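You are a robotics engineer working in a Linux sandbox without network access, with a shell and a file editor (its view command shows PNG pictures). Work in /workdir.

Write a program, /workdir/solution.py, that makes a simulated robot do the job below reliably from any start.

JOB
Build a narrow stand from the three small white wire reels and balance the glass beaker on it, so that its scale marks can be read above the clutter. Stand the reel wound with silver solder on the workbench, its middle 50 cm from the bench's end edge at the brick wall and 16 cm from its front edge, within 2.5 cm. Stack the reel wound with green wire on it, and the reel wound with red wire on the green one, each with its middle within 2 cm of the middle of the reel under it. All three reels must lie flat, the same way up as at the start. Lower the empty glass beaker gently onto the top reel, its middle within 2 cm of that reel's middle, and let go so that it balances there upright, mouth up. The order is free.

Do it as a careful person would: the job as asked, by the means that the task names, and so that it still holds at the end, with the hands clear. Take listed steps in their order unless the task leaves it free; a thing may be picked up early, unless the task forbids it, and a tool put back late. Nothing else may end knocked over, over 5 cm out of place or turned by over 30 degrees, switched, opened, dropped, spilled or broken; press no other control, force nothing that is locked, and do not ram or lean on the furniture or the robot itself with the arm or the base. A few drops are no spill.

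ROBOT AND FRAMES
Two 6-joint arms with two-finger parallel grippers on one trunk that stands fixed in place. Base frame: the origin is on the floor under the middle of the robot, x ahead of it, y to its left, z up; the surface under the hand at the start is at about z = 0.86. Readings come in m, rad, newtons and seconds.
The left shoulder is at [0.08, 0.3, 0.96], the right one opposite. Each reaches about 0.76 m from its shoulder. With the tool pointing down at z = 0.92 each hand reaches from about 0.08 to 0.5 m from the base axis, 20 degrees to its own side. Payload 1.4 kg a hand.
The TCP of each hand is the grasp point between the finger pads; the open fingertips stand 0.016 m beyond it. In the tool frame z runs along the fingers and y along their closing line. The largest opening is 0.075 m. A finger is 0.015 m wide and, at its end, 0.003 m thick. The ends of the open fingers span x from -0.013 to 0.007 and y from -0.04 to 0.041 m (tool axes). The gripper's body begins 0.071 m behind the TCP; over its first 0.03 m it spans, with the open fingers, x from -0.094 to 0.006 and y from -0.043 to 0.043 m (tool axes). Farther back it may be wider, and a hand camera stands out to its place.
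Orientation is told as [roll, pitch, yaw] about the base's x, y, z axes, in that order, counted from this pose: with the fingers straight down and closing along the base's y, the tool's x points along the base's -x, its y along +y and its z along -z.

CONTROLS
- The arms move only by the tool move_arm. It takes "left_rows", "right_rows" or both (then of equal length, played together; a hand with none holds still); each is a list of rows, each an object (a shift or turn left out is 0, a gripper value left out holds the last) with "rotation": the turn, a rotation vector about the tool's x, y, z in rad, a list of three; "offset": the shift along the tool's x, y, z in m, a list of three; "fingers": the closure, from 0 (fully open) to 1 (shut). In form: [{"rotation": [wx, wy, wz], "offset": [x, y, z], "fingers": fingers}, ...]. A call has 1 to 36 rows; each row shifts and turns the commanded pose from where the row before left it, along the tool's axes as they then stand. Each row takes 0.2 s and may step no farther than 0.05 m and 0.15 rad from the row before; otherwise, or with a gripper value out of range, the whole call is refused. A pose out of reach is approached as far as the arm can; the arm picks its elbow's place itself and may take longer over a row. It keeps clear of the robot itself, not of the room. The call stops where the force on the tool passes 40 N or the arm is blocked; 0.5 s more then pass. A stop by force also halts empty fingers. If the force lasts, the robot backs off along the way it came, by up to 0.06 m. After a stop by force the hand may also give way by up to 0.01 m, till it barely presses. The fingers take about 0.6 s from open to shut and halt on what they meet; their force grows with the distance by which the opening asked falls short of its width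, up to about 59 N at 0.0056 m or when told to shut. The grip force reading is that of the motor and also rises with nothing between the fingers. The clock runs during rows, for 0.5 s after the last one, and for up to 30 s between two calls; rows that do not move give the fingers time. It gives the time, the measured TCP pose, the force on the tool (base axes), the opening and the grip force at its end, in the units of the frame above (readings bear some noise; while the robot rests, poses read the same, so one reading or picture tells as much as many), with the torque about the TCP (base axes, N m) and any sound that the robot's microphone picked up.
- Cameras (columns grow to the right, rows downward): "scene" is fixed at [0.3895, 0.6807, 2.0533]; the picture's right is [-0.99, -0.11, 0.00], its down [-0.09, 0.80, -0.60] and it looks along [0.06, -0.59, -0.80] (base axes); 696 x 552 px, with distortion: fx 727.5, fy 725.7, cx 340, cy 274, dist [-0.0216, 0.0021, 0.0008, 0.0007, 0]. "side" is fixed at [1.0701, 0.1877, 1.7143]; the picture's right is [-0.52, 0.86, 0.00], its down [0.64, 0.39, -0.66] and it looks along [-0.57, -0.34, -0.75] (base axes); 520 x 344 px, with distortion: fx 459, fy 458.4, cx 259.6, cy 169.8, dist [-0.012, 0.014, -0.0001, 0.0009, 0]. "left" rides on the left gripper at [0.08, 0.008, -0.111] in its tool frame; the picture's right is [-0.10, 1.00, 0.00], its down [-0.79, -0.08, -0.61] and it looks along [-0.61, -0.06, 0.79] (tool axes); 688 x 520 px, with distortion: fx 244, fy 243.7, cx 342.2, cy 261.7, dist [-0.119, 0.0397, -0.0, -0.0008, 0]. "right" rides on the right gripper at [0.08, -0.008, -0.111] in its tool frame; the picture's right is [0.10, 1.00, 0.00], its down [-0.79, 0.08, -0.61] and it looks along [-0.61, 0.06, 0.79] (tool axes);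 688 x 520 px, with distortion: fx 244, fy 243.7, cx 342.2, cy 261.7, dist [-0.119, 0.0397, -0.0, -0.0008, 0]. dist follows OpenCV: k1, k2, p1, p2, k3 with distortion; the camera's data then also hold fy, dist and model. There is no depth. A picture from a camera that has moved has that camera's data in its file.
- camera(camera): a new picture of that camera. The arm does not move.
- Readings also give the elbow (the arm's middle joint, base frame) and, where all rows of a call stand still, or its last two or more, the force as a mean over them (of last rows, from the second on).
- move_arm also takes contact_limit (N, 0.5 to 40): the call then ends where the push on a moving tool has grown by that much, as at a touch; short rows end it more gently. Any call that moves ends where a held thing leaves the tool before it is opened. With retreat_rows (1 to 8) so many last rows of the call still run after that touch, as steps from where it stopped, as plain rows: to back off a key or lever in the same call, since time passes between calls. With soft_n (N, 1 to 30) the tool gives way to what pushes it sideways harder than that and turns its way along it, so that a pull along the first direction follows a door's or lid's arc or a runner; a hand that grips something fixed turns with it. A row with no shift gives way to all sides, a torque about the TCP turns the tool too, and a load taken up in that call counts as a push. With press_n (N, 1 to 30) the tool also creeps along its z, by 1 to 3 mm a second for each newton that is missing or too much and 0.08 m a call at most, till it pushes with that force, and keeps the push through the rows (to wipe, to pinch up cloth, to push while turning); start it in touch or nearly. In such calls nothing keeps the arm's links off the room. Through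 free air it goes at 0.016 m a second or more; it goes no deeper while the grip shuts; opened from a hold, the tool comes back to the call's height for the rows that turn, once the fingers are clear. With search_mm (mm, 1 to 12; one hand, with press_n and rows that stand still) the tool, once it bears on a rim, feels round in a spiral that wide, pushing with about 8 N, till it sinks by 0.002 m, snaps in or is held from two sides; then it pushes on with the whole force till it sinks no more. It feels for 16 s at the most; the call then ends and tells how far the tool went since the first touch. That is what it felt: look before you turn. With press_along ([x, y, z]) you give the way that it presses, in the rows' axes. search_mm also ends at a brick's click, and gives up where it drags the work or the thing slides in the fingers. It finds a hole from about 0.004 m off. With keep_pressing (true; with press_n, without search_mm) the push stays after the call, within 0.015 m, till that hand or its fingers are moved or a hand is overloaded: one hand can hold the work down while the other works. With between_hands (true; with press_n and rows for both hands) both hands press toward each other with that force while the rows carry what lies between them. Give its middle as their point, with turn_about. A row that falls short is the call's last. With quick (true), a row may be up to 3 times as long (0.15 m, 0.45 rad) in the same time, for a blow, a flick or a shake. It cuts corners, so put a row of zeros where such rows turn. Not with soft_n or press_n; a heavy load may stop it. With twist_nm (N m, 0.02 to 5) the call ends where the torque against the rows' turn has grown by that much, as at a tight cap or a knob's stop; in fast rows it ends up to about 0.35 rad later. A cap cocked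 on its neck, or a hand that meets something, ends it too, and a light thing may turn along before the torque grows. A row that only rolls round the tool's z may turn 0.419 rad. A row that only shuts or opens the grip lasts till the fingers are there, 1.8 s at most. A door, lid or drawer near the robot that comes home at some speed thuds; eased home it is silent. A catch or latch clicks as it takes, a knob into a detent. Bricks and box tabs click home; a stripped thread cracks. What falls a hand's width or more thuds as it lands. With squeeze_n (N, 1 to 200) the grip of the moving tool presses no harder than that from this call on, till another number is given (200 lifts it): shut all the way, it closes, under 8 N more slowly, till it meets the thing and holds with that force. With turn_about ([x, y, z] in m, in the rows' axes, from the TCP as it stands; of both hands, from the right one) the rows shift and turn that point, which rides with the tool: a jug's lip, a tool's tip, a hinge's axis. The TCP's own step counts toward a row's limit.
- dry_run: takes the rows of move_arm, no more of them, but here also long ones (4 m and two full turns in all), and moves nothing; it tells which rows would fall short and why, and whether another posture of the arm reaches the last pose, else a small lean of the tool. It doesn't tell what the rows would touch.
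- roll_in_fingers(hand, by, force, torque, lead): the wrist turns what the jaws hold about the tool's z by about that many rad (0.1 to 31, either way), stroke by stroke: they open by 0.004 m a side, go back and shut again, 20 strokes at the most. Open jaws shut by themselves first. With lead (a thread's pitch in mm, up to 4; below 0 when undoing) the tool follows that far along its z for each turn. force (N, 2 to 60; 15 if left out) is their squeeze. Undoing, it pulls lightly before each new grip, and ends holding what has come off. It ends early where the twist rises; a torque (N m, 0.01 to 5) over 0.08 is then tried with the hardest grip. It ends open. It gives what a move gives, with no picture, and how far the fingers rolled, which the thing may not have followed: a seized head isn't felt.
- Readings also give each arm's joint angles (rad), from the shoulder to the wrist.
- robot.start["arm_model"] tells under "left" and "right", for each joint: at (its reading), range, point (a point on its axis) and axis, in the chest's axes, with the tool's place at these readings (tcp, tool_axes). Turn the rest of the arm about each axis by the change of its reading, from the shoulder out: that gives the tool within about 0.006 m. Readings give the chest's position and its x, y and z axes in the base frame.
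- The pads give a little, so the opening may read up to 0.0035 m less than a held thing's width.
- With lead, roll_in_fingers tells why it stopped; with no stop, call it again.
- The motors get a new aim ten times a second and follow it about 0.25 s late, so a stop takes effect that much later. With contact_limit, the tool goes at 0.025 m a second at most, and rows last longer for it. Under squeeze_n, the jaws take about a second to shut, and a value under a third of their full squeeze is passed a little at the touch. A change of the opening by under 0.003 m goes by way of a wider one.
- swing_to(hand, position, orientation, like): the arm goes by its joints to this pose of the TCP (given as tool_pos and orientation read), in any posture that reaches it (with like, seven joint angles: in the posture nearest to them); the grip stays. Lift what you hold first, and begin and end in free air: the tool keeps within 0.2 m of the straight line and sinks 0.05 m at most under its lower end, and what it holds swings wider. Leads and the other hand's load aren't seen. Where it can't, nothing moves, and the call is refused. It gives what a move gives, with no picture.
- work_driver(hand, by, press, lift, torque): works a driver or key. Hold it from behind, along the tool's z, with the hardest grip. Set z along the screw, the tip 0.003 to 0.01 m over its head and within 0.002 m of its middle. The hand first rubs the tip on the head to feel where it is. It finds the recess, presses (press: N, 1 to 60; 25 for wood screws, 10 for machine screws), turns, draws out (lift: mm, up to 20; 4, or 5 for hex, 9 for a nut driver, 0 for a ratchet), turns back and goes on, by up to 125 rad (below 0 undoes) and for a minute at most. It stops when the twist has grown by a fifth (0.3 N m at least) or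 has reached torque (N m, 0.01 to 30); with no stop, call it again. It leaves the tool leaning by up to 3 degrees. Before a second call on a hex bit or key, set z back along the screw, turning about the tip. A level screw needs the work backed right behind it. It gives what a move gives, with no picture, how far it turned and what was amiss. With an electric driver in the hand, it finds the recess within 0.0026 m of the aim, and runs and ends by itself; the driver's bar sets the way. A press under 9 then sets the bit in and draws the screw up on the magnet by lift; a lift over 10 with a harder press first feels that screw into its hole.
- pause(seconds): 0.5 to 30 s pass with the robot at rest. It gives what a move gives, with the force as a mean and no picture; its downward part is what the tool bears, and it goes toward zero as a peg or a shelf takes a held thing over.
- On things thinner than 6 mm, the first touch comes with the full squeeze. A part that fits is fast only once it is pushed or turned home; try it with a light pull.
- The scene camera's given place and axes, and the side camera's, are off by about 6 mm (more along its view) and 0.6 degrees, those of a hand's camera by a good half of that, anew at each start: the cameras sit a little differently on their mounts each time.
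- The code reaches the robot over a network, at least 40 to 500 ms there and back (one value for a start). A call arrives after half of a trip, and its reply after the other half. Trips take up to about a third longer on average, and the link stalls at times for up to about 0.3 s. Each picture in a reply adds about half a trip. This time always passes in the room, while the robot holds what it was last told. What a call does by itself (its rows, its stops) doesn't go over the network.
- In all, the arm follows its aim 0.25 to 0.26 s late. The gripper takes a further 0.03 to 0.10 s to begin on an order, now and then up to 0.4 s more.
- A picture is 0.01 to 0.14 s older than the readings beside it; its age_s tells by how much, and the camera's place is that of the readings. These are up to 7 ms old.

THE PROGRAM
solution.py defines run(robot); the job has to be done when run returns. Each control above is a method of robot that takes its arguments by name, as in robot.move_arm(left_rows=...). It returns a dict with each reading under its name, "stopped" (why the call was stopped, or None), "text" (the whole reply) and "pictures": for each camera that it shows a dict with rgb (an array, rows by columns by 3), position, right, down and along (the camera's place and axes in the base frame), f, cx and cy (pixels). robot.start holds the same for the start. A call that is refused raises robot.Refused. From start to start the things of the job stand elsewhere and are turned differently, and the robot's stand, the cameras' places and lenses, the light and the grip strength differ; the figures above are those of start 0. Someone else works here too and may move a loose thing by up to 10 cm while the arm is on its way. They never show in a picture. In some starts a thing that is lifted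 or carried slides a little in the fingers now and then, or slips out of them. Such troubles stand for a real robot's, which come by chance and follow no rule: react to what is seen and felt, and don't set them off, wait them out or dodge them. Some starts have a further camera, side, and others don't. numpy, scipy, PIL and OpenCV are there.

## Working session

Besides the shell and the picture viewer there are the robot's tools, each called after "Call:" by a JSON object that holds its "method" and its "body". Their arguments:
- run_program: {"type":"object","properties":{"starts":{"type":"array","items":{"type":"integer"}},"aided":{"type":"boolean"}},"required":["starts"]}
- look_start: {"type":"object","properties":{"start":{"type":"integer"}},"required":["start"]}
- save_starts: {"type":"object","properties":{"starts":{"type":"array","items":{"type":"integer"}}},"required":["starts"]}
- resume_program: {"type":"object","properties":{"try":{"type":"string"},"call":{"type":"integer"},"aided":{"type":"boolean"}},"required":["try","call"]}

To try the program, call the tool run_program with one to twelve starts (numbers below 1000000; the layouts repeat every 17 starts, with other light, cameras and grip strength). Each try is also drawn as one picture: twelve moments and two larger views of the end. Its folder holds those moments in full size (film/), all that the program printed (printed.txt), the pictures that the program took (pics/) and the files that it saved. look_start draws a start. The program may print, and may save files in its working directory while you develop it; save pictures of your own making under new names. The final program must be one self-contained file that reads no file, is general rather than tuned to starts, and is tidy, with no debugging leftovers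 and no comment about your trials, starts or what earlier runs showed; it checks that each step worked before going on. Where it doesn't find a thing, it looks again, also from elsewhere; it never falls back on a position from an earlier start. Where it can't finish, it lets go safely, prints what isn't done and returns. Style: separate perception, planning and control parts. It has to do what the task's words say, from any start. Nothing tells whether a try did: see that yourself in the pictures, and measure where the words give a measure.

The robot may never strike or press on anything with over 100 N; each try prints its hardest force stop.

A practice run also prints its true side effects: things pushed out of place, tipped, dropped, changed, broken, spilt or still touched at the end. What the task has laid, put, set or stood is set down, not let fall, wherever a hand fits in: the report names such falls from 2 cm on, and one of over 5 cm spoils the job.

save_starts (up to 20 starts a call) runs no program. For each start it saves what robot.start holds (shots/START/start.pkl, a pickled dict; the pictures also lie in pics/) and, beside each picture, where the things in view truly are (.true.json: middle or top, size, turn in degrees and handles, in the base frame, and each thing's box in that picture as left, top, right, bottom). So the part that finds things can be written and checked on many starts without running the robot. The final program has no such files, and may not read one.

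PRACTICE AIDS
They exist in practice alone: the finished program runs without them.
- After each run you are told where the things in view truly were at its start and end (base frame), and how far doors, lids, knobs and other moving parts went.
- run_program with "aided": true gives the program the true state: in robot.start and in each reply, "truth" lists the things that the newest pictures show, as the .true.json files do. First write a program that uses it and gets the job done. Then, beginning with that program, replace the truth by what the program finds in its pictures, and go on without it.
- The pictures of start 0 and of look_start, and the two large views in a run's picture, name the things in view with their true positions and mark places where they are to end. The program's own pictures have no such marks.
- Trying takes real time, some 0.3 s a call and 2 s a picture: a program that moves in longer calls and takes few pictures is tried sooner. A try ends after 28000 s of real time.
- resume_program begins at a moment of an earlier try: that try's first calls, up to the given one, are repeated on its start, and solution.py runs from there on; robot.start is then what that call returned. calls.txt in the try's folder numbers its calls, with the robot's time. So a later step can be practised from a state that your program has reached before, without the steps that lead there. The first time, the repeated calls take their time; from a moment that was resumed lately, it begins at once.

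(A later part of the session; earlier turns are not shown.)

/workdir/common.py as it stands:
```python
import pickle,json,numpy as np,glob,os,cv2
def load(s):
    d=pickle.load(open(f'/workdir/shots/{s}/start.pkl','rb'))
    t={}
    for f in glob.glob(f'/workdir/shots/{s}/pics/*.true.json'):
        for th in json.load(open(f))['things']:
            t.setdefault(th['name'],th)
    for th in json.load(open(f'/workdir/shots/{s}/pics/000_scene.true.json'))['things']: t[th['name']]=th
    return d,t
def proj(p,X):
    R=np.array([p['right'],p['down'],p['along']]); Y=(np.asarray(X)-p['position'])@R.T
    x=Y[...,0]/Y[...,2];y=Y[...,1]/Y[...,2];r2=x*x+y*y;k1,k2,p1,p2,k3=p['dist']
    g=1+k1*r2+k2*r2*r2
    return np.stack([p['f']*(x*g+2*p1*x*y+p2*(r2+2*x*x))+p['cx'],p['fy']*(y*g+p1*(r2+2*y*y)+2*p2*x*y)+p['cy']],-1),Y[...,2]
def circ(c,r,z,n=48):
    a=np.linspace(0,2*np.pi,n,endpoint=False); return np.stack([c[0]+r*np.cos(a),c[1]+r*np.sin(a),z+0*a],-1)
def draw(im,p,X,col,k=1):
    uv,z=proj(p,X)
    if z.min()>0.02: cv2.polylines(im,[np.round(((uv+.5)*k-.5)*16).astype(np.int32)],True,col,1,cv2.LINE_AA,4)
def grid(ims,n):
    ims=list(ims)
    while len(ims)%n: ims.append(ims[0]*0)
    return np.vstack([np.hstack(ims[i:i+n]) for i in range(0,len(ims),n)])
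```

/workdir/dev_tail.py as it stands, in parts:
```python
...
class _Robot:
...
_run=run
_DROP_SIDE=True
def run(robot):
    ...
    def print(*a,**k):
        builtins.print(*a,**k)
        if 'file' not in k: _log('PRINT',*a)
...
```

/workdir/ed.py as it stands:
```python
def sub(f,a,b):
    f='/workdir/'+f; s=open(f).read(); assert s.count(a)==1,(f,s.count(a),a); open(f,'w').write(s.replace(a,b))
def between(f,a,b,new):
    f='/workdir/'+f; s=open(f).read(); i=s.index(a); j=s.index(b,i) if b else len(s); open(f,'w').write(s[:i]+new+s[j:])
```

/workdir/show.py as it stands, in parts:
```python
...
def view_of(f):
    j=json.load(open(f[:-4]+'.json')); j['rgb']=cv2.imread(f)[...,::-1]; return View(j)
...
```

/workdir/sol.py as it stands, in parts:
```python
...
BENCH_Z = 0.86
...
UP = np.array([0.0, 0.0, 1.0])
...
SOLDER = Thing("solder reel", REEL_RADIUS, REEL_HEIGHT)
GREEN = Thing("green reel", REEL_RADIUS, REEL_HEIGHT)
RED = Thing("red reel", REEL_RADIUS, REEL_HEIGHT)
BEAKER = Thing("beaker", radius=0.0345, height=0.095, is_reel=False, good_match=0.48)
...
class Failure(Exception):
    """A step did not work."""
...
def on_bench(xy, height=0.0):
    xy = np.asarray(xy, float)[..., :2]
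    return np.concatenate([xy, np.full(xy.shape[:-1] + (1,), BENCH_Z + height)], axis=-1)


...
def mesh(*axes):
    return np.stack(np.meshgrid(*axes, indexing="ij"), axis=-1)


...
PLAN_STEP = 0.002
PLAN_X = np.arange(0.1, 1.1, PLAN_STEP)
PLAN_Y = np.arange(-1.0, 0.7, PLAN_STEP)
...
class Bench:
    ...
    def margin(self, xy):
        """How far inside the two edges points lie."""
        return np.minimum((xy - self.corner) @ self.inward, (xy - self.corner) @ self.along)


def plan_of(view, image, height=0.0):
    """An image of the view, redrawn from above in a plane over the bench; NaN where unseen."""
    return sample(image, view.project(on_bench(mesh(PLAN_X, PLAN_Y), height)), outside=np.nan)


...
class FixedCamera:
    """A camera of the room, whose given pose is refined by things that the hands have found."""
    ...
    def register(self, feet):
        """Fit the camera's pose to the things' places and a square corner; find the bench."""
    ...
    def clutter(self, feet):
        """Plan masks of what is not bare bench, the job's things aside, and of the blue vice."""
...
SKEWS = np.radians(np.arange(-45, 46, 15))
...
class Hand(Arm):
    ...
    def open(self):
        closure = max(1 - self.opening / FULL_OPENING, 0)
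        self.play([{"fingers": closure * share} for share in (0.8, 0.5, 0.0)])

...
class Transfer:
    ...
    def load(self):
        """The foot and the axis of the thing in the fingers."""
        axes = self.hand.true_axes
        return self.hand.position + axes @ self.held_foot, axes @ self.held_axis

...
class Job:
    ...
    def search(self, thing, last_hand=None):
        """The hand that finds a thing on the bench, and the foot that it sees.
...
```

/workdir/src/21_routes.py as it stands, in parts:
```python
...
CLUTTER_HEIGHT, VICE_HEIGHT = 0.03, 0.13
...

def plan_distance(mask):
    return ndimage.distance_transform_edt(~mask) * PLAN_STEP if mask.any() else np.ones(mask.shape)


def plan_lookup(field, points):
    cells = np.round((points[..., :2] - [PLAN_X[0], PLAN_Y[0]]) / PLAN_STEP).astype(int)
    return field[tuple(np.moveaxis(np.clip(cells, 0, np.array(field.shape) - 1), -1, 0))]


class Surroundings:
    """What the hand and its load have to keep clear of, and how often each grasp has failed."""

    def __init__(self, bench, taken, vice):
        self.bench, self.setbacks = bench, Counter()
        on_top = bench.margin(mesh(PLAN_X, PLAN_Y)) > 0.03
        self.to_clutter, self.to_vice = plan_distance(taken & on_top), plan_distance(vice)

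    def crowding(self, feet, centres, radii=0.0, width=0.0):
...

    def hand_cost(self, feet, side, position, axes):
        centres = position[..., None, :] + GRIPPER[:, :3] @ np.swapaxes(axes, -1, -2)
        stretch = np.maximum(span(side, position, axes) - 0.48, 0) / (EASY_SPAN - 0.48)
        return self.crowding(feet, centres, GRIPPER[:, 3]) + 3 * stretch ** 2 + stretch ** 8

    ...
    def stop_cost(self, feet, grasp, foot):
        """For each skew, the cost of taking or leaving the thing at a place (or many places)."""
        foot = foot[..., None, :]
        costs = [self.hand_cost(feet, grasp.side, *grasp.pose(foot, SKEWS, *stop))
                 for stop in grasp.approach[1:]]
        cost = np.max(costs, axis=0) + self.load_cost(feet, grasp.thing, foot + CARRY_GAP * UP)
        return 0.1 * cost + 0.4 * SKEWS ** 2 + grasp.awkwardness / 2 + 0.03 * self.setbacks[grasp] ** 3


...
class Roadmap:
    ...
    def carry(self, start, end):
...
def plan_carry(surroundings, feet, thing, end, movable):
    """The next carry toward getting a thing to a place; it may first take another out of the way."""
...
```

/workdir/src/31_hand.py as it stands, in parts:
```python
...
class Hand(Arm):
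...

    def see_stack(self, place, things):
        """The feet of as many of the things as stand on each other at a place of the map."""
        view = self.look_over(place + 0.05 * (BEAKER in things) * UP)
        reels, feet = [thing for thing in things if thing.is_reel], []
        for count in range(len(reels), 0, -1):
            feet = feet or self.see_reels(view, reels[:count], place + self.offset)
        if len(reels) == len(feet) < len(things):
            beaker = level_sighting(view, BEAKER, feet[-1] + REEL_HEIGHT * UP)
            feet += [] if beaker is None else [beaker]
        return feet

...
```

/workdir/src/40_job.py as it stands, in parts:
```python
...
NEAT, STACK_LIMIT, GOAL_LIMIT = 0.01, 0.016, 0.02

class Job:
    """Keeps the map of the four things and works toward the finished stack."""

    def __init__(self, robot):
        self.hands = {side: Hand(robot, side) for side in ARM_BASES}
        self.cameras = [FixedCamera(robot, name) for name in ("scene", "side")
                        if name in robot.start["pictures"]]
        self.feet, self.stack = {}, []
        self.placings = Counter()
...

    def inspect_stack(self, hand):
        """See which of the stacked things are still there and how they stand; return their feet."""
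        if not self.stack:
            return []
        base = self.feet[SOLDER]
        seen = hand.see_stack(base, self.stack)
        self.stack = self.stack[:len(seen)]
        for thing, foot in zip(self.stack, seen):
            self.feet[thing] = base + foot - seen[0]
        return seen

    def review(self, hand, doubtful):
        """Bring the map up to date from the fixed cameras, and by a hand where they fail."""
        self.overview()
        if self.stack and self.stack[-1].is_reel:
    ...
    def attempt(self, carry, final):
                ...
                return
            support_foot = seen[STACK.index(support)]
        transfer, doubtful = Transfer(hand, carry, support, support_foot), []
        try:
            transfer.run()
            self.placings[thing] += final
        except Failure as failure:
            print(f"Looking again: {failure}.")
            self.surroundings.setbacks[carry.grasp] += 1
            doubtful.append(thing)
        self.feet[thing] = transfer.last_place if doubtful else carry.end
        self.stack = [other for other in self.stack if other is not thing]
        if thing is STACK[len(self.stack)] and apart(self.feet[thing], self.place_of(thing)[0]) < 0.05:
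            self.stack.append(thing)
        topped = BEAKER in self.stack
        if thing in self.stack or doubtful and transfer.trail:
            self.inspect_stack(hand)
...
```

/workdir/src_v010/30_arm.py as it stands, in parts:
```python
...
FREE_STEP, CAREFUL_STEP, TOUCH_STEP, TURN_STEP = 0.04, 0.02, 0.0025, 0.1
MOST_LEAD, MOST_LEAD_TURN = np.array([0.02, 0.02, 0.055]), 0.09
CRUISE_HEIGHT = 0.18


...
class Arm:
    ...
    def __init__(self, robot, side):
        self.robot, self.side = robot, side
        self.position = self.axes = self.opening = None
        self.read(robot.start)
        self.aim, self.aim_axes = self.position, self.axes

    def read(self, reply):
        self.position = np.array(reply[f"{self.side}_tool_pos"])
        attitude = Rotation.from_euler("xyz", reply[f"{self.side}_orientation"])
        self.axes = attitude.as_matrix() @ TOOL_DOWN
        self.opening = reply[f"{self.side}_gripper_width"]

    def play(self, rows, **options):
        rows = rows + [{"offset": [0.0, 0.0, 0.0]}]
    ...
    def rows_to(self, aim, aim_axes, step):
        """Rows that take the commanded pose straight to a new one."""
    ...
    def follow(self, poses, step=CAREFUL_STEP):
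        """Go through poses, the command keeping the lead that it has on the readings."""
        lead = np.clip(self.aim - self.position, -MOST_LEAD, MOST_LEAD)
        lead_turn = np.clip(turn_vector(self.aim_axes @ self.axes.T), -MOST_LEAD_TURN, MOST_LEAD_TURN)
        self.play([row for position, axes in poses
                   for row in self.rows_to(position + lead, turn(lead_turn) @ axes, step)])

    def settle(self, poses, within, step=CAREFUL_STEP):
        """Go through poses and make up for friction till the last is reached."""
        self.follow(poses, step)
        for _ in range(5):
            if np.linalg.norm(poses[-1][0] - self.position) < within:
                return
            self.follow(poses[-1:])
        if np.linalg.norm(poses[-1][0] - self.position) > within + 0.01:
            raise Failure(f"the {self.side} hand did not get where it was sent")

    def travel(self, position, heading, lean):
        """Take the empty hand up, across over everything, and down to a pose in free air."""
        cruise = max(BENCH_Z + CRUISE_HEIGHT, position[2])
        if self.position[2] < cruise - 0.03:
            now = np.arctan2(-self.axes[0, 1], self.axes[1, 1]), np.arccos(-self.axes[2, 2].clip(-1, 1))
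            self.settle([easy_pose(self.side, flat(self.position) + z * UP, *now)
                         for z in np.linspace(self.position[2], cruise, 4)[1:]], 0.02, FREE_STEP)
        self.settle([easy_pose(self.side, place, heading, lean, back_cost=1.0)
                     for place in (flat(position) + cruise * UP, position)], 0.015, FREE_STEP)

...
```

```bash
cd /workdir; ls runs | tail -20; cat sm.sh lg.sh ed.py; cat show.py
```

```text
009_start12
009_start15
009_start4
009_start6
010_start12
010_start16
010_start3
010_start6
011_start0
011_start16
011_start2
011_start3
011_start5
011_start6
012_start11
012_start13
012_start14
012_start23
012_start8
012_start9
#!/bin/bash
for r in "$@"; do echo "== $r"; grep -E "PLAN|PRINT|REPLY|Traceback" $r/log.txt | sed -e 's/, /,/g' -e 's/\.[0-9]\([],]\)/\1/g' | cut -c1-130; grep MAP $r/log.txt | tail -1 | sed -e 's/, /,/g'; done
#!/bin/bash
# lg.sh run first last [extra grep -v]
grep -v "twist" runs/$1/log.txt | awk -v a=$2 -v b=$3 '{n=substr($1,2)+0} n>=a && n<=b' | sed -e 's/, /,/g' -e 's/\.0\([],]\)/\1/g' | cut -c1-150
def sub(f,a,b):
    f='/workdir/'+f; s=open(f).read(); assert s.count(a)==1,(f,s.count(a),a); open(f,'w').write(s.replace(a,b))
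def between(f,a,b,new):
    f='/workdir/'+f; s=open(f).read(); i=s.index(a); j=s.index(b,i) if b else len(s); open(f,'w').write(s[:i]+new+s[j:])
import sys,glob,json,pickle
from common import *
from sol import *
T={t.name:t for t in STACK}
def pics_of(run):
    fs=sorted(f for f in glob.glob(run+'/pics/*.png') if not f.split('/')[-1].startswith('000'))
    calls=[int(l.split()[0].rstrip(':.')) for l in open(run+'/calls.txt') if 'camera' in l and l.split()[0].rstrip(':.').isdigit()]
    return dict(zip(calls,fs))
def view_of(f):
    j=json.load(open(f[:-4]+'.json')); j['rgb']=cv2.imread(f)[...,::-1]; return View(j)
def overlay(im,v,th,foot,axis,cov,k,col):
    F=facing(foot,axis,v.origin); pts=outline(th,F@(v.origin-foot),not cov)[0]
    for p in v.project(foot+pts@F): cv2.circle(im,tuple(np.round(((p+.5)*k-.5)*16).astype(int)),12,col,-1,cv2.LINE_AA,4)
if __name__=='__main__':
    run=sys.argv[1]; P=pics_of(run); fits=pickle.load(open(run+'/fits.pkl','rb')); ims=[]
    crop=len(sys.argv)>3
    for n in eval(sys.argv[2]):
        v=view_of(P[n]); k=3 if crop else 1; im=cv2.resize(cv2.imread(P[n]),None,fx=k,fy=k,interpolation=cv2.INTER_CUBIC); c=None
        for f in fits:
            if f[0]==n:
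                v.origin,v.axes=f[2],f[3]; overlay(im,v,T[f[4]],f[9],f[10],f[8],k,(255,0,255) if f[11]>.45 else (0,200,255))
                if c is None: c=v.project(f[9]+UP*.014)*k
        if crop:
            c=np.array([688,520]) if c is None else c
            x,y=int(np.clip(c[0]-190,0,im.shape[1]-380)),int(np.clip(c[1]-150,0,im.shape[0]-380)); im=im[y:y+380,x:x+380][::-1,::-1].copy()
        else: im=cv2.resize(im,(688,520))
        cv2.putText(im,str(n),(5,20),0,.7,(0,0,255),2); ims.append(im)
    cv2.imwrite('pics/show.png',grid(ims,min(len(ims),4 if crop else 2)))
```

```bash
cd /workdir; ./sm.sh runs/012_start23; grep -n "REPLY" runs/012_start23/log.txt; ls runs/012_start23; ls runs/012_start23/film
```

```text
== runs/012_start23
[25 46] PLAN solder reel right 46.0 [-30,0] [645,-205,860] [606,-52,860] 0.42
[73 112] PLAN solder reel right 46.0 [0,0] [605,-63,860] [606,-52,860] 0.07
[110 161] PLAN green reel right 46.0 [-15,0] [555,-221,860] [605,-51,888] 0.99
[122 181] PRINT Looking again: the green reel is no longer where it was.
[127 190] PLAN green reel right 46.0 [-15,0] [511,-301,860] [605,-51,888] 5.43
[144 227] REPLY stopped in row 2 (right hand): the force on the tool passed its limit at 43 N (the readings are from after the sto
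[148 233] PRINT Looking again: the right arm was stopped (stopped in row 2 (right hand): the force on the tool passed its limit at
[153 241] PLAN green reel right 40.0 [0,0] [511,-301,860] [605,-51,888] 5.60
[203 320] PLAN red reel right 46.0 [0,0] [554,108,860] [608,-49,916] 1.90
[250 383] PLAN beaker left 68.0 [0,0] [603,253,860] [606,-50,944] 0.86
[313 464] PLAN beaker right 58.0 [0,0] [623,-60,944] [608,-53,944] 0.50
[363 524] PRINT Done: the three reels are stacked and the beaker stands on them.
[363 524] MAP 4 [('bea',[4.9,-5.4]),('red',[6.6,-5.2]),('gre',[5.6,-5.7]),('sol',[5.3,-5.4])] off [[-6.8,4.5,11.7],[-19.8,20.1,19.2]] miss [4.2,4.4,0.5,2.1] true [[4.0,1.0],[-1.0,0.0],[0.0,-1.0]]
224:[144 227] REPLY stopped in row 2 (right hand): the force on the tool passed its limit at 43 N (the readings are from after the stop); the commanded pose is now the measured one ["right joints allow a turn about the tool's z of: [1.745, -2.269]", 'stops so far: 1, the hardest at 43 N', 'stopped in row 2 (right hand): the force on the tool passed its limit at 43 N (the readings are from after the stop); the commanded pose is now the measured one']
calls.txt
film
film.png
fits.pkl
log.txt
pics
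printed.txt
solution.py
00_0s.png
01_25s.png
02_64s.png
03_87s.png
04_112s.png
05_150s.png
06_180s.png
07_260s.png
08_320s.png
09_383s.png
10_516s.png
11_524s.png
```

```bash
cd /workdir; ./lg.sh 012_start23 127 175; python3 show.py runs/012_start23 "[137,139,165,167]"
```

```text
[127 190]    fit gre m0.84 d [8.5,-0.9,-7.2] ax [0.1,0.5] err [6.1,-3.5,7.7] z 0.0 tilt 0 
[127 190]    fit gre m0.84 d [8.1,-13.4,-7.2] ax [0.1,0.5] err [6.1,-3.5,7.7] z 0.0 tilt 0 
[127 190]    fit gre m0.84 d [8.1,12.4,-7.2] ax [0.1,0.7] err [6,-3.5,7.8] z 0.0 tilt 0 
[127 190]    fit gre m0.18 d [3.2,-11.5,-2.8] ax [0.5,-0.4] err [-5.4,11.4,12.2] z 0.0 tilt 0 
[127 190] MAP 1 [('bea',[5.2,-2.9]),('red',[6.6,-3.5]),('gre',[6.6,-4.2]),('sol',[6.7,-4.4])] off [[1.6,-8.7,3.8],[-0.3,2.8,7.7]] miss [1.6] true []
[127 190] PLAN green reel right 46.0 [-15,0] [511.6,-301.2,860] [605.7,-51.4,888] 5.43
[127 190] >inspect_stack
[128 208]   mv r 7 [532.1,-86.4,1042.2] lead [0.2,2.5,-3.7] [-0.5,0.7,0.8] F [-5.5,-2.7,-3] w 75.0
[129 208]    fit sol m0.69 d [-1.6,11,2.8] ax [1,0.5] err [4.8,9.4,10.6] z 0.0 tilt 0 
[130 211]   mv r 8 [429.5,-273.6,1030.7] lead [-0.1,-0.3,2.9] [0.1,-0.2,-0.5] F [3.7,0.8,1.1] w 75.0
[131 211]    fit gre m0.85 d [3,1.5,1.8] ax [-0.8,-0.3] err [9.3,0.2,9.5] z 0.0 tilt 0 
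[131 211] >close_in
[132 214]   mv r 4 [484.2,-291.2,981.4] lead [-1.6,0.4,-4.4] [-0,0.9,0.1] F [3.4,0.9,2.8] w 75.0
[133 214]    fit gre m0.92 d [-2.8,-1.3,3.1] ax [-0.2,0.2] err [4.1,-1.9,11.5] z 0.0 tilt 0 
[134 216]   mv r 3 [503.3,-296.6,928.1] lead [-0.8,-0.4,-4.7] [0.1,0.8,0.4] F [-2,0.3,0.9] w 75.0
[135 216]    fit gre m0.95 d [-0.2,-0.3,0.8] ax [0.1,0.1] err [3.5,-1.7,12.2] z 0.0 tilt 0 
[136 218]   mv r 2 [509.1,-297.4,902.9] lead [-1.2,-1.4,-14.8] [0.2,0.8,0.4] F [-2.5,2.2,7.7] w 74.9
[137 220]   mv r 1 [508.6,-297.7,902] lead [-1.3,-2.3,-23.7] [0.3,1.4,0.5] F [-5.7,2.8,12.6] w 74.9
[138 221]   mv r 1 [508.4,-297.6,900.9] lead [-1.2,-3.2,-31.4] [0.5,2.2,0.5] F [-9.2,5.2,17.4] w 74.8
[139 222]   mv r 1 [508.8,-297.9,900.1] lead [-1.4,-3.9,-38.3] [0.7,3,0.5] F [-15,4.1,18.9] w 74.8
[140 223]   mv r 1 [508.8,-297.8,899] lead [-1.7,-4.7,-44.1] [1.1,3.1,0.4] F [-17.8,4.4,20.8] w 74.8
[141 224]   mv r 1 [508.9,-298,898.2] lead [-2.1,-5.3,-49.1] [1.4,3.2,0.4] F [-15.9,6.6,25.6] w 74.8
[142 224]    fit gre m0.94 d [0.8,-0.9,-4.8] ax [0.2,-0.2] err [4.3,-2.5,7.4] z 0.0 tilt 0 
[143 226]   mv r 1 [508.7,-298.6,893.4] lead [-1.6,-6.1,-54.4] [1.9,2.9,0.1] F [-18.5,7.7,29.3] w 74.7
[144 227] REPLY stopped in row 2 (right hand): the force on the tool passed its limit at 43 N (the readings are from after the stop); the commanded po
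[144 227] >put_back
[144 227] >withdraw
[145 229]   mv r 3 [506.5,-297.8,902.4] lead [-0.2,-0.3,-0.2] [-0,0,-0] F [-1,3.4,6.9] w 74.9
[146 230]   mv r 2 [499.8,-297.5,919.8] lead [1.7,0.7,17.4] [-0.2,-1,-0.2] F [0.3,1.3,-2.5] w 75.0
[147 232]   mv r 1 [503.2,-296.9,937.7] lead [0.1,1,17.1] [-0.5,-0.8,-0.5] F [0.1,0.5,-2.3] w 75.0
[148 233]   mv r 3 [479.9,-293,989] lead [-2.3,3.9,15.5] [-0.2,-0.8,-0.5] F [0.7,0.3,-1.3] w 75.0
[148 233] PRINT Looking again: the right arm was stopped (stopped in row 2 (right hand): the force on the tool passed its limit at 43 N (the readings 
[148 233] >review
[148 233] >overview
[149 235]   mv r 3 [480.2,-292.9,1049.4] lead [-2.6,3.8,16.1] [-0.2,-0.5,-0.5] F [0,-0.5,-1.7] w 75.0
[150 237]   mv r 6 [300.4,-300.3,1057.6] lead [-3,4.1,8.5] [-0.6,0.8,0.1] F [1.2,0.3,1.5] w 75.0
[151 237] >search green reel
[152 241]   mv r 5 [422,-298.4,1037.4] lead [1.5,4.2,8.8] [-0.7,-0.3,-0.3] F [-2.1,-1.1,-1.6] w 75.0
[153 241]    fit gre m0.83 d [1.3,-1.6,-0.3] ax [-0.2,0.8] err [7.7,-3.1,7.5] z 0.0 tilt 0 
[153 241]    fit gre m0.83 d [3.9,10.5,-0.4] ax [-0.2,0.8] err [7.9,-3.1,7.3] z 0.0 tilt 0 
[153 241]    fit gre m0.83 d [3.7,-15.3,-0.1] ax [-0.3,0.8] err [7.7,-3.1,7.6] z 0.0 tilt 0 
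[153 241]    fit gre m0.35 d [12.1,15.5,-14.6] ax [-1.8,-0.7] err [19.3,-11.1,-6.9] z 0.0 tilt 0 
[153 241] MAP 1 [('bea',[5.3,-2.9]),('red',[6.6,-3.5]),('gre',[6.6,-4.3]),('sol',[6.6,-4.5])] off [[1.6,-8.7,3.8],[0.4,3.6,7.1]] miss [1.5] true []
[153 241] PLAN green reel right 40.0 [0,0] [511.6,-301.3,860] [605.6,-51.5,888] 5.60
[153 241] >inspect_stack
[154 260]   mv r 8 [531.9,-82,1044.5] lead [-1.9,3.1,1.4] [-0.9,0.9,0.3] F [1.8,1.2,2.4] w 75.0
[155 260]    fit sol m0.71 d [-3,11.4,5.3] ax [0.7,-0.4] err [4,10.5,12.4] z 0.0 tilt 0 
[156 263]   mv r 7 [428,-298.1,1026.5] lead [-2.9,3.7,11.6] [-0.5,-0.4,-0] F [2.8,0.3,1.7] w 75.0
[157 263]    fit gre m0.84 d [1.6,-3.3,1.2] ax [-0.5,1] err [8.7,-4,8.3] z 0.0 tilt 0 
[157 263] >close_in
[158 266]   mv r 4 [478.6,-295.2,974.7] lead [0.6,0.2,10.3] [-0.9,-0.1,-0.2] F [-4.2,-0.4,-0.9] w 75.0
[159 266]    fit gre m0.95 d [-1.3,2,1.1] ax [0.2,-0.2] err [6,0.7,8.7] z 0.0 tilt 0 
[160 268]   mv r 3 [510,-295.7,930] lead [-3.2,-1,4.7] [-0.9,0.7,-0] F [-0.8,-0.7,1.3] w 75.0
[161 269]   mv r 1 [507.6,-297.1,925.7] lead [-4.6,-0.7,3.8] [-0.7,1,-0] F [-1.5,0.2,0.6] w 75.0
[162 269]    fit gre m0.96 d [-1.1,-1.3,1.3] ax [-0.2,0.5] err [5.2,-1.1,10.1] z 0.0 tilt 0 
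[163 271]   mv r 2 [511.8,-297.3,891.9] lead [-6.5,-1.1,2.5] [-1.1,1.2,-0.2] F [-2.7,1.1,1.6] w 75.0
[164 271]    fit gre m0.95 d [-0,-0.4,0.5] ax [-0,0.2] err [5,-0.9,10.6] z 0.0 tilt 0 
[164 271] >take
[165 273]   mv r 1 [511.6,-297.2,891.5] lead [-6.3,-1.2,2.9] [-1.1,1.1,-0.4] F [-1,1.2,3] w 51.4
[166 273]    fit gre m0.93 d [0.1,0.6,-0.3] ax [0.1,0.1] err [5.1,-0.3,10.4] z 0.0 tilt 0 
[166 273] >convey
[167 275]   mv r 2 [503.5,-298.8,893.7] lead [1.8,-0,21] [-1.2,-1.6,-0.7] F [-0.5,0.5,-3.4] w 51.4
[168 277]   mv r 2 [512.7,-299.3,912.5] lead [0.7,1.7,20.5] [-0.8,-1.8,-0.7] F [0,-0.1,-2.6] w 51.4
[169 277]    fit gre m0.82 d [0,-0,0] ax [0.4,0.8] err [4.9,0.3,12.4] z 19.0 tilt 1 F
[169 277]    fit gre m0.83 d [-0.1,-0,0.3] ax [-0.1,0.8] err [4.7,0.3,12.7] z 19.0 tilt 1 H
[170 280]   mv r 7 [574,-233.9,924.7] lead [-1.2,1.4,8.3] [-0.9,0,-0.2] F [-5.2,-1.9,-0.6] w 51.4
[171 281]   mv r 1 [571.1,-234.2,913.3] lead [-0.5,1.4,7.7] [-0.8,0,0.1] F [-4.9,-0.5,-1.8] w 51.4
[172 281]    fit gre m0.87 d [0,-0,0] ax [0.2,0.7] err [5.5,4.5,12.1] z 20.0 tilt 1 F
[172 281]    fit gre m0.88 d [0.1,0,0.1] ax [-0.1,0.7] err [5.6,4.5,12.2] z 20.0 tilt 1 H
[173 284]   mv r 6 [591.8,-174.1,915.3] lead [-0.2,3.5,5.4] [-0.9,0.1,0.3] F [-5.9,-1.4,-1.5] w 51.4
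[174 284]    fit gre m0.86 d [0,-0,0] ax [0.1,0.4] err [5.5,7.4,12.1] z 22.0 tilt 1 F
[174 284]    fit gre m0.88 d [-0,-0,0.3] ax [-0.5,0.2] err [5.5,7.4,12.4] z 22.0 tilt 1 H
[175 286]   mv r 2 [592.4,-171.5,945.5] lead [-0.7,3.2,9] [-0.9,-0.2,0.4] F [-4,-1.2,-1.5] w 51.4Traceback (most recent call last):
  File "/workdir/show.py", line 18, in <module>
    v=view_of(P[n]); k=3 if crop else 1; im=cv2.resize(cv2.imread(P[n]),None,fx=k,fy=k,interpolation=cv2.INTER_CUBIC); c=None
              ~^^^
KeyError: 137
```

```bash
cd /workdir; grep -n "camera" runs/012_start23/calls.txt | sed -n 45,62p | cut -c1-100; python3 show.py runs/012_start23 "[142,151]"
```

```text
157:157 263.3 s camera
159:159 265.7 s camera
162:162 269.0 s camera
164:164 271.1 s camera
166:166 273.7 s camera
169:169 277.0 s camera
172:172 281.2 s camera
174:174 284.0 s camera
176:176 286.1 s camera
178:178 289.2 s camera
180:180 291.5 s camera
181:181 292.1 s camera
185:185 296.4 s camera
201:201 316.7 s camera
203:203 320.1 s camera
205:205 327.0 s camera
207:207 329.7 s camera
209:209 332.2 s camera
```

View /workdir/pics/show.png

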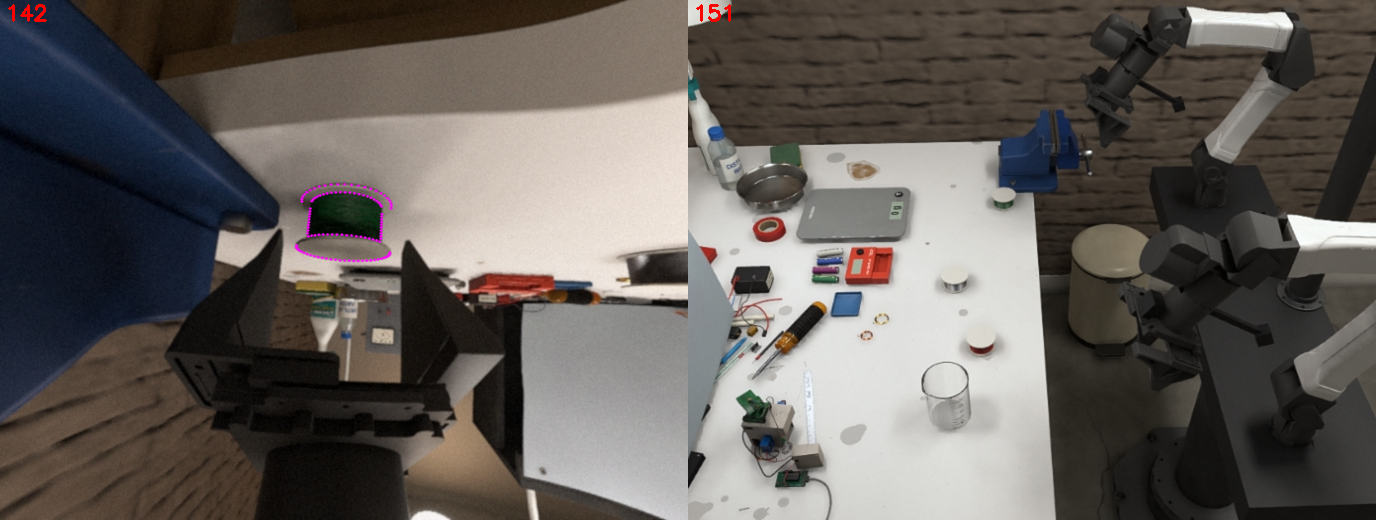

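```bash
cd /workdir; cat > t_lead.py <<'E'
import glob,re,sys,numpy as np
for r in sorted(glob.glob(sys.argv[1])):
    L=[];F=[];td=False
    for l in open(r+'/log.txt'):
        if '>touch_down' in l: td=True
        elif '>withdraw' in l: td=False
        m=re.search(r'mv \w \d+ (\[.*?\]) lead (\[.*?\]) (\[.*?\]) F (\[.*?\])',l)
        if m and not td: L.append(eval(m[2])); F.append(eval(m[4]))
    L=np.array(L);F=np.array(F)
    print(r[5:],len(L),'lead',L.min(0),L.max(0),'F',F.min(0),F.max(0),'|F|%.1f'%np.linalg.norm(F,axis=1).max())
E
python3 t_lead.py 'runs/01*'; python3 t_lead.py 'runs/009*'
```

```text
010_start12 132 lead [-3.3 -3.4 -8.9] [ 6.5  5.5 21.7] F [-8.7 -4.6 -3.8] [5.5 5.5 3.2] |F|9.1
010_start16 220 lead [-4.6 -4.1 -7.8] [ 7.2  1.9 18.7] F [-6.6 -2.8 -4.7] [6.4 2.9 3.4] |F|6.7
010_start3 43 lead [-4.  -2.2 -5.2] [5.  1.9 8.8] F [-6.6 -3.5 -5.1] [6.7 2.7 2.9] |F|8.4
010_start6 211 lead [-28.4 -22.  -61.5] [ 5.9  5.3 23.4] F [-11.8  -6.9  -5.5] [10.4  5.6  9. ] |F|14.8
011_start0 132 lead [ -4.1  -4.  -10.6] [ 7.1  3.3 24.2] F [-7.  -5.5 -4.2] [10.   7.9  3.1] |F|12.7
011_start16 134 lead [-3.3 -2.2 -7.9] [ 7.1  3.8 26.7] F [-12.4  -6.3  -4.5] [9.  5.  3.3] |F|13.9
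011_start2 155 lead [ -4.8  -3.3 -12. ] [ 6.5  6.2 29.8] F [-9.4 -8.1 -4.7] [10.3  5.5  4.3] |F|11.3
011_start3 137 lead [ -4.7  -4.7 -10.9] [ 5.   3.7 29.1] F [-8.9 -6.2 -4.6] [10.   7.8  3.2] |F|12.6
011_start5 112 lead [-2.8 -2.3 -8.8] [ 5.6  5.5 23.1] F [-7.5 -5.8 -4.1] [8.5 7.2 3.1] |F|11.2
011_start6 26 lead [-3.3 -2.5 -6.8] [ 2.4  3.5 12.5] F [-7.3 -2.5 -3.8] [6.9 1.8 2.9] |F|8.2
012_start11 133 lead [-4.4 -3.6 -9.2] [ 6.2  3.5 22.6] F [-10.7  -9.6  -4.3] [12.6  7.2  4.4] |F|13.9
012_start13 109 lead [ -4.8  -2.3 -10.8] [ 8.6  8.  24. ] F [-9.  -6.3 -4.2] [8.5 8.7 3.5] |F|12.2
012_start14 103 lead [ -3.7  -2.2 -10.6] [ 6.4  4.9 17.1] F [-8.  -6.1 -4.4] [6.4 3.7 3.4] |F|10.4
012_start23 184 lead [ -8.2  -6.1 -54.4] [ 9.   8.3 33. ] F [-18.5  -7.8  -6.9] [11.9  8.5 29.3] |F|35.5
012_start8 135 lead [-3.8 -3.6 -9.2] [ 8.7  5.7 25.3] F [-10.9  -5.4  -5.1] [9.6 6.2 4.1] |F|11.6
012_start9 116 lead [-3.6 -3.1 -8.7] [ 7.   4.9 20.8] F [-9.3 -4.6 -5. ] [6.9 3.2 3.7] |F|10.0
009_start1 150 lead [-4.6 -5.  -9.3] [ 7.   3.3 21.8] F [-7.4 -4.6 -4.5] [11.3  5.6  2.6] |F|11.4
009_start10 152 lead [ -4.9  -3.8 -11.5] [ 6.2  4.3 21.1] F [-11.3  -4.8  -4.9] [8.7 4.5 3.9] |F|11.7
009_start12 25 lead [-7.6 -1.4 -7. ] [5.3 2.5 4.5] F [-8.4 -3.2 -4.1] [5.9 1.6 3.1] |F|9.4
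009_start15 126 lead [-3.9 -4.7 -8.2] [ 6.5  5.2 20.8] F [-11.6  -4.4  -5.9] [6.  7.5 3.4] |F|14.6
009_start4 140 lead [ -4.1  -3.6 -12.6] [ 6.6  4.7 24. ] F [-11.5  -6.   -4.7] [9.1 3.9 2.8] |F|12.6
009_start6 73 lead [-4.5 -2.6 -9.4] [ 5.1  3.7 18.7] F [-9.3 -4.5 -3.1] [12.8  5.   4.3] |F|13.3
```

```bash
cd /workdir; cat t_plan.py t_stress.py common.py
```

```text
import sys,time
from common import *
from sol import *
N={'solder reel':SOLDER,'green wire reel':GREEN,'red wire reel':RED,'lab beaker':BEAKER}
ims=[]
for s in eval(sys.argv[1]):
    d,t=load(s)
    w=t['workbench right end']; g=np.array(w.get('top',w.get('centre')))[:2]+[-.03,.17]
    bench=Bench(g-[.16,.5],np.array([1.,0]),np.array([0,1.]))
    P=mesh(PLAN_X,PLAN_Y)-(g-[.55,-.1]); X,Y=P[...,0],P[...,1]
    taken=((X>.655)&(Y>-.395)&(Y<-.225))|((X>.675)&(Y>-.19)&(Y<-.1))|(X>.76)
    vice=(X>.27)&(X<.47)&(Y>-.55)&(Y<-.39)
    sur=Surroundings(bench,taken,vice)
    feet={N[n]:on_bench(t[n]['centre']) for n in N}
    im=np.full((300,480,3),255,np.uint8)
    px=lambda p:(int((0.42-p[1])*500),int((0.85-p[0])*500))
    for th,f in feet.items(): cv2.circle(im,px(f),int(th.radius*500),(0,0,0),1)
    cv2.line(im,px([bench.corner[0],1]),px([bench.corner[0],-1]),(0,0,0))
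    out=[];t0=time.time()
    for k,th in enumerate(STACK):
        end=on_bench(g,.028*k)
        for i in range(4):
            c=plan_carry(sur,feet,th,end,STACK[k+1:])
            if c is None: out.append(f'{th.name[:3]} NONE'); feet[th]=end; break
            out.append(f"{c.grasp.thing.name[:3]} {c.grasp.side[0]}{np.degrees(c.grasp.lean):.0f} {np.degrees(c.way[0].skew):.0f}>{np.degrees(c.way[-1].skew):.0f} {c.cost:.1f}"+("" if c.end is end else str(c.end[:2].round(2))))
            col=[(120,120,120),(0,160,0),(0,0,220),(220,100,0)][k]
            cv2.polylines(im,[np.array([px(p.place) for p in c.way])],False,col,1)
            cv2.circle(im,px(c.end),int(th.radius*500),col,1)
            feet[c.grasp.thing]=c.end
            if c.end is end: break
    cv2.putText(im,str(s),(5,20),0,.6,(0,0,0)); ims.append(im[:,40:440])
    print(s,' | '.join(out),f'{time.time()-t0:.1f}s')
cv2.imwrite('pics/plan.png',grid(ims,4))
import sys,time
from common import *
from sol import *
N={'solder reel':SOLDER,'green wire reel':GREEN,'red wire reel':RED,'lab beaker':BEAKER}
def one(seed):
    s=seed%17; rs=np.random.RandomState(seed); d,t=load(s)
    w=t['workbench right end']; g=np.array(w.get('top',w.get('centre')))[:2]+[-.03,.17]
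    bench=Bench(g-[.16,.5],np.array([1.,0]),np.array([0,1.]))
    P=mesh(PLAN_X,PLAN_Y)-(g-[.55,-.1]); X,Y=P[...,0],P[...,1]
    taken=((X>.655)&(Y>-.395)&(Y<-.225))|((X>.675)&(Y>-.19)&(Y<-.1))|(X>.76)
    vice=(X>.27)&(X<.47)&(Y>-.55)&(Y<-.39)
    sur=Surroundings(bench,taken|vice,vice)
    feet={N[n]:on_bench(t[n]['centre']) for n in N}; out=[]; when=rs.randint(4); n=0; worst=0; t0=time.time()
    for k,th in enumerate(STACK):
        end=on_bench(g,.028*k)
        for i in range(6):
            c=plan_carry(sur,feet,th,end,STACK[k+1:]); m=c.grasp.thing; n+=1
            if n-1==when:
                for _ in range(200):
                    p=feet[m]+forward(rs.uniform(0,7))*rs.uniform(.05,.1)
                    if plan_lookup(sur.to_clutter,p)>m.radius+.005 and bench.margin(p[:2])>.04 and all(apart(p,f)>m.radius+o.radius+.01 for o,f in feet.items() if o is not m): break
                feet[m]=p; out.append(f'MOVE {m.name[:3]} {p[:2].round(2)} near {min(apart(p,f) for o,f in feet.items() if o is not m):.3f}'); continue
            worst=max(worst,c.cost)
            out.append(f"{m.name[:3]} {c.grasp.side[0]}{np.degrees(c.grasp.lean):.0f} {c.cost:.1f}"+("" if c.end is end else str(c.end[:2].round(2))))
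            if np.isinf(c.cost): return seed,s,worst,n,out
            feet[m]=c.end
            if c.end is end: break
    return seed,s,worst,n,out
if __name__=='__main__':
    from multiprocessing import Pool
    with Pool(2) as p: R=p.map(one,eval(sys.argv[1]),1)
    for r in R:
        if r[2]>3 or r[3]>7: print(r[0],r[1],' | '.join(r[4]))
    print(np.bincount([r[3]-1 for r in R]))
import pickle,json,numpy as np,glob,os,cv2
def load(s):
    d=pickle.load(open(f'/workdir/shots/{s}/start.pkl','rb'))
    t={}
    for f in glob.glob(f'/workdir/shots/{s}/pics/*.true.json'):
        for th in json.load(open(f))['things']:
            t.setdefault(th['name'],th)
    for th in json.load(open(f'/workdir/shots/{s}/pics/000_scene.true.json'))['things']: t[th['name']]=th
    return d,t
def proj(p,X):
    R=np.array([p['right'],p['down'],p['along']]); Y=(np.asarray(X)-p['position'])@R.T
    x=Y[...,0]/Y[...,2];y=Y[...,1]/Y[...,2];r2=x*x+y*y;k1,k2,p1,p2,k3=p['dist']
    g=1+k1*r2+k2*r2*r2
    return np.stack([p['f']*(x*g+2*p1*x*y+p2*(r2+2*x*x))+p['cx'],p['fy']*(y*g+p1*(r2+2*y*y)+2*p2*x*y)+p['cy']],-1),Y[...,2]
def circ(c,r,z,n=48):
    a=np.linspace(0,2*np.pi,n,endpoint=False); return np.stack([c[0]+r*np.cos(a),c[1]+r*np.sin(a),z+0*a],-1)
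def draw(im,p,X,col,k=1):
    uv,z=proj(p,X)
    if z.min()>0.02: cv2.polylines(im,[np.round(((uv+.5)*k-.5)*16).astype(np.int32)],True,col,1,cv2.LINE_AA,4)
def grid(ims,n):
    ims=list(ims)
    while len(ims)%n: ims.append(ims[0]*0)
    return np.vstack([np.hstack(ims[i:i+n]) for i in range(0,len(ims),n)])
```

```bash
cd /workdir; export OMP_NUM_THREADS=1 OPENBLAS_NUM_THREADS=1; ./lg.sh 012_start23 20 26 | grep -E "MAP|GOAL"; ls runs/012_start23/pics | head -30 | tr '\n' ' '; cat > t_mask.py <<'E'
import sys
from show import *
def surroundings_of(run,s):
    f=[f for f in sorted(glob.glob(run+'/pics/*scene.png'))][2]
    d,t=load(s); N={'solder reel':SOLDER,'green wire reel':GREEN,'red wire reel':RED,'lab beaker':BEAKER}
    feet={N[n]:on_bench(t[n]['centre']) for n in N}
    c=FixedCamera(None,'scene'); c.view=view_of(f); c.register(feet)
    taken,vice=c.clutter(feet)
    return c,feet,taken,vice,t
if __name__=='__main__':
    c,feet,taken,vice,t=surroundings_of(sys.argv[1],int(sys.argv[2]))
    for n in t:
        if 'vi' in n: print(t[n])
    im=np.nan_to_num(plan_of(c.view,c.view.rgb))[...,::-1].astype(np.uint8).copy()
    im2=im.copy(); im2[taken]=im2[taken]*.5+np.array([0,0,127]); im2[vice]=(0,255,0)
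    cv2.imwrite('pics/mask.png',np.hstack([im[::-1,::-1][100:,50:750],im2[::-1,::-1][100:,50:750]]))
E
python3 t_mask.py runs/012_start23 23
```

```text
[25 46] MAP 0 [('bea',[5.3,-3]),('red',[6.7,-3.5]),('gre',[7.2,-4.2]),('sol',[7.2,-4.8])] off [[1.6,-8.7,3.8],[1.9,5.9,11.6]] miss [] true []
[25 46] GOAL [606.2,-52.9,860] [[606.2,-52.9]] true [ 0.6  -0.05]
000_left.json 000_left.png 000_right.json 000_right.png 000_scene.json 000_scene.png 000_side.json 000_side.png 006_scene.json 006_scene.png 008_left.json 008_left.png 010_left.json 010_left.png 014_right.json 014_right.png 016_right.json 016_right.png 019_right.json 019_right.png 021_right.json 021_right.png 025_left.json 025_left.png 028_left.json 028_left.png 030_scene.json 030_scene.png 033_right.json 033_right.png {'name': 'vice jaw', 'centre': [0.395, -0.42, 0.93], 'moves': 'slides', 'axis': [-1.0, 0.0, 0.0], 'now': 0.0, 'shut_open': [0.0, 0.08], 'box': [366, 128, 397, 180]}
{'name': 'vice screw bar', 'centre': [0.32, -0.42, 0.906], 'handles': [[0.318, -0.42, 0.906]], 'moves': 'turns', 'axis': [-1.0, 0.0, 0.0], 'pivot': [0.336, -0.42, 0.906], 'now': 0.0, 'shut_open': [0.0, 200.0], 'box': [395, 142, 409, 187]}
```

View /workdir/pics/mask.png

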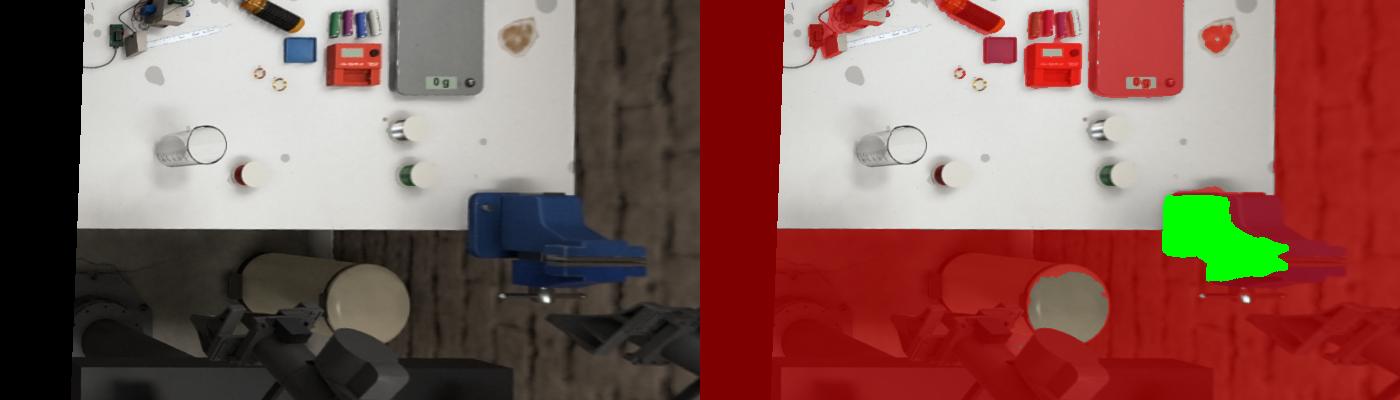

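```bash
cd /workdir; export OMP_NUM_THREADS=1 OPENBLAS_NUM_THREADS=1; cp -r src src_v012; python3 - <<'E'
from ed import *
f='src/21_routes.py'
sub(f,'''def plan_distance(mask):
    return ndimage.distance_transform_edt(~mask) * PLAN_STEP if mask.any() else np.ones(mask.shape)
''','''def plan_distance(mask):
    """The distance to the border of a mask of the plan, negative inside it."""
    if not mask.any():
        return np.ones(mask.shape)
    return (ndimage.distance_transform_edt(~mask) - ndimage.distance_transform_edt(mask)) * PLAN_STEP
''')
between(f,'''class Surroundings:''','''    def hand_cost(''','''def closeness(gaps, room):
    """0 for gaps that leave enough room, 1 at a touch, and more for an overlap."""
    return np.maximum(1 - gaps / room, 0)


class Surroundings:
    """What the hand and its load have to keep clear of, and the carries that have failed."""

    def __init__(self, bench, taken, vice):
        self.bench, self.setbacks = bench, []
        on_top = bench.margin(mesh(PLAN_X, PLAN_Y)) > 0.03
        self.to_clutter, self.to_vice = plan_distance(taken & on_top), plan_distance(vice)

    def crowding(self, feet, centres, radii=0.0, width=0.0):
        """The cost for balls (or level discs of a width) along the last axis; inf if they hit."""
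        def gap(distance, top):
            beside, over = distance - width, centres[..., 2] - top
            gaps = np.where((beside > 0) & (over > 0), np.hypot(beside, over), np.maximum(beside, over))
            return (gaps - radii).min(axis=-1)

        things = np.min([gap(np.linalg.norm(centres[..., :2] - foot[:2], axis=-1) - thing.radius,
                             foot[2] + thing.height) for thing, foot in feet.items()], axis=0) - 0.004
        vice = gap(plan_lookup(self.to_vice, centres), BENCH_Z + VICE_HEIGHT)
        clutter = gap(plan_lookup(self.to_clutter, centres), BENCH_Z + CLUTTER_HEIGHT)
        cost = 12 * closeness(things, 0.036) ** 3 + 12 * closeness(vice, 0.05) + 3 * closeness(clutter, 0.02)
        return np.where(things > 0, cost, np.inf)

''')
sub(f,'''        return 0.1 * cost + 0.4 * SKEWS ** 2 + grasp.awkwardness / 2 + 0.03 * self.setbacks[grasp] ** 3
''','''        return 0.1 * cost + 0.4 * SKEWS ** 2 + grasp.awkwardness / 2 + self.distrust(grasp, foot)

    def distrust(self, grasp, foot):
        """For each skew, a cost for taking a thing much as it has been taken in vain at that place."""
        return sum(np.exp(-((SKEWS - failed.way[0].skew) / 0.35) ** 2 - ((grasp.lean - failed.grasp.lean) / 0.25) ** 2)
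                   * (np.linalg.norm(foot - failed.start, axis=-1) < 0.015)
                   for failed in self.setbacks if (failed.grasp.thing, failed.grasp.side) == (grasp.thing, grasp.side))
''')
sub('src/40_job.py','''self.surroundings.setbacks[carry.grasp] += 1''','''self.surroundings.setbacks.append(carry)''')
f='src/30_arm.py'
sub(f,'''CRUISE_HEIGHT = 0.18
''','''BEYOND_FRICTION = np.array([22.0, 18.0, 10.0])
CRUISE_HEIGHT = 0.18
''')
sub(f,'''self.position = self.axes = self.opening = None''','''self.position = self.axes = self.opening = self.force = None''')
sub(f,'''        self.opening = reply[f"{self.side}_gripper_width"]
''','''        self.opening = reply[f"{self.side}_gripper_width"]
        self.force = np.array(reply[f"{self.side}_contact_force"])
''')
between(f,'''    def settle(''','''    def travel(''','''    def settle(self, poses, within, step=CAREFUL_STEP):
        """Go through poses and make up for friction till the last is reached; yield to obstacles."""
        def miss():
            return np.linalg.norm(poses[-1][0] - self.position)

        self.follow(poses, step)
        for _ in range(5):
            before = miss()
            if before < within:
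                return
            self.follow(poses[-1:])
            if miss() > 0.7 * before and np.any(np.abs(self.force) > BEYOND_FRICTION):
                self.play(self.rows_to(self.position, self.axes, CAREFUL_STEP))
                raise Failure(f"the {self.side} hand met something")
        if miss() > within + 0.01:
            raise Failure(f"the {self.side} hand did not get where it was sent")

''')
E
./build.sh; cat > t_vice.py <<'E'
from t_mask import *
c,feet,taken,vice,t=surroundings_of('runs/012_start23',23)
sur=Surroundings(c.bench,taken,vice); feet[SOLDER]=on_bench([.6,-.05])
for p in [(.505,-.297),(.48,-.30),(.48,-.28),(.55,-.33),(.555,-.38),(.66,-.25),(.675,-.15)]:
    feet[GREEN]=on_bench(p); sur.setbacks=[]; out=[]
    for i in range(3):
        k=plan_carry(sur,feet,GREEN,on_bench([.6,-.05],.028),[])
        out.append(f"{k.grasp.side[0]}{np.degrees(k.grasp.lean):.0f} {np.degrees(k.way[0].skew):.0f}>{np.degrees(k.way[-1].skew):.0f} {k.cost:.1f}"); sur.setbacks.append(k)
    print(p,out)
E
python3 t_vice.py
```

```text
(0.505, -0.297) ['r46 -45>0 5.9', 'r46 0>0 6.3', 'r46 -30>0 6.8']
(0.48, -0.3) ['r46 -45>0 6.8', 'r46 -15>0 7.5', 'r46 -45>0 7.9']
(0.48, -0.28) ['r46 -45>0 4.8', 'r46 -15>0 5.3', 'r46 -45>0 5.9']
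(0.55, -0.33) ['r46 -15>0 5.3', 'r46 -45>0 5.5', 'r40 0>0 5.8']
(0.555, -0.38) ['r40 -30>0 5.5', 'r46 -45>0 6.1', 'r40 -15>0 6.4']
(0.66, -0.25) ['r46 -15>0 1.0', 'r46 -30>0 1.8', 'r46 0>0 2.0']
(0.675, -0.15) ['r46 0>0 1.2', 'r46 -15>0 2.0', 'r46 15>0 2.2']
```

```bash
cd /workdir; export OMP_NUM_THREADS=1 OPENBLAS_NUM_THREADS=1; python3 - <<'E'
from ed import *
f='src/31_hand.py'
sub(f,'''    def see_stack(self, place, things):''','''    def see_stack(self, place, things, skew):''')
sub(f,'''place + 0.05 * (BEAKER in things) * UP)''','''place + 0.05 * (BEAKER in things) * UP, skew)''')
f='src/40_job.py'
between(f,'''    def inspect_stack(''','''        self.stack = self.stack[:len(seen)]''','''    def inspect_stack(self, hand):
        """See which of the stacked things are still there and how they stand; return their feet.

        What seems missing or crooked is looked at from both sides as well.
        """
        if not self.stack:
            return []
        base, looks = self.feet[SOLDER], []
        for skew in (0.0, 0.35, -0.35):
            looks.append(hand.see_stack(base, self.stack, skew))
            if len(looks[-1]) == len(self.stack) and crookedness(looks[-1]) < NEAT:
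                break
        seen = min(looks, key=lambda feet: (-len(feet), crookedness(feet)))
''')
sub(f,'''class Job:''','''def crookedness(feet):
    """The largest level step between things that stand on each other."""
    return max(map(apart, feet, feet[1:]), default=0.0)


class Job:''')
E
sed -i 's/^_DROP_SIDE=True/_DROP_SIDE=False/' dev_tail.py; ./build.sh run; timeout 550 python3 t_stress.py "range(34)"
```

```text
32 15 sol r46 0.3 | gre r46 0.9 | red l40 0.2[0.53 0.05] | MOVE red [0.6  0.08] near 0.131 | red r51 3.5 | bea l68 0.9
[ 0  0  0  0 23 10  1]
```

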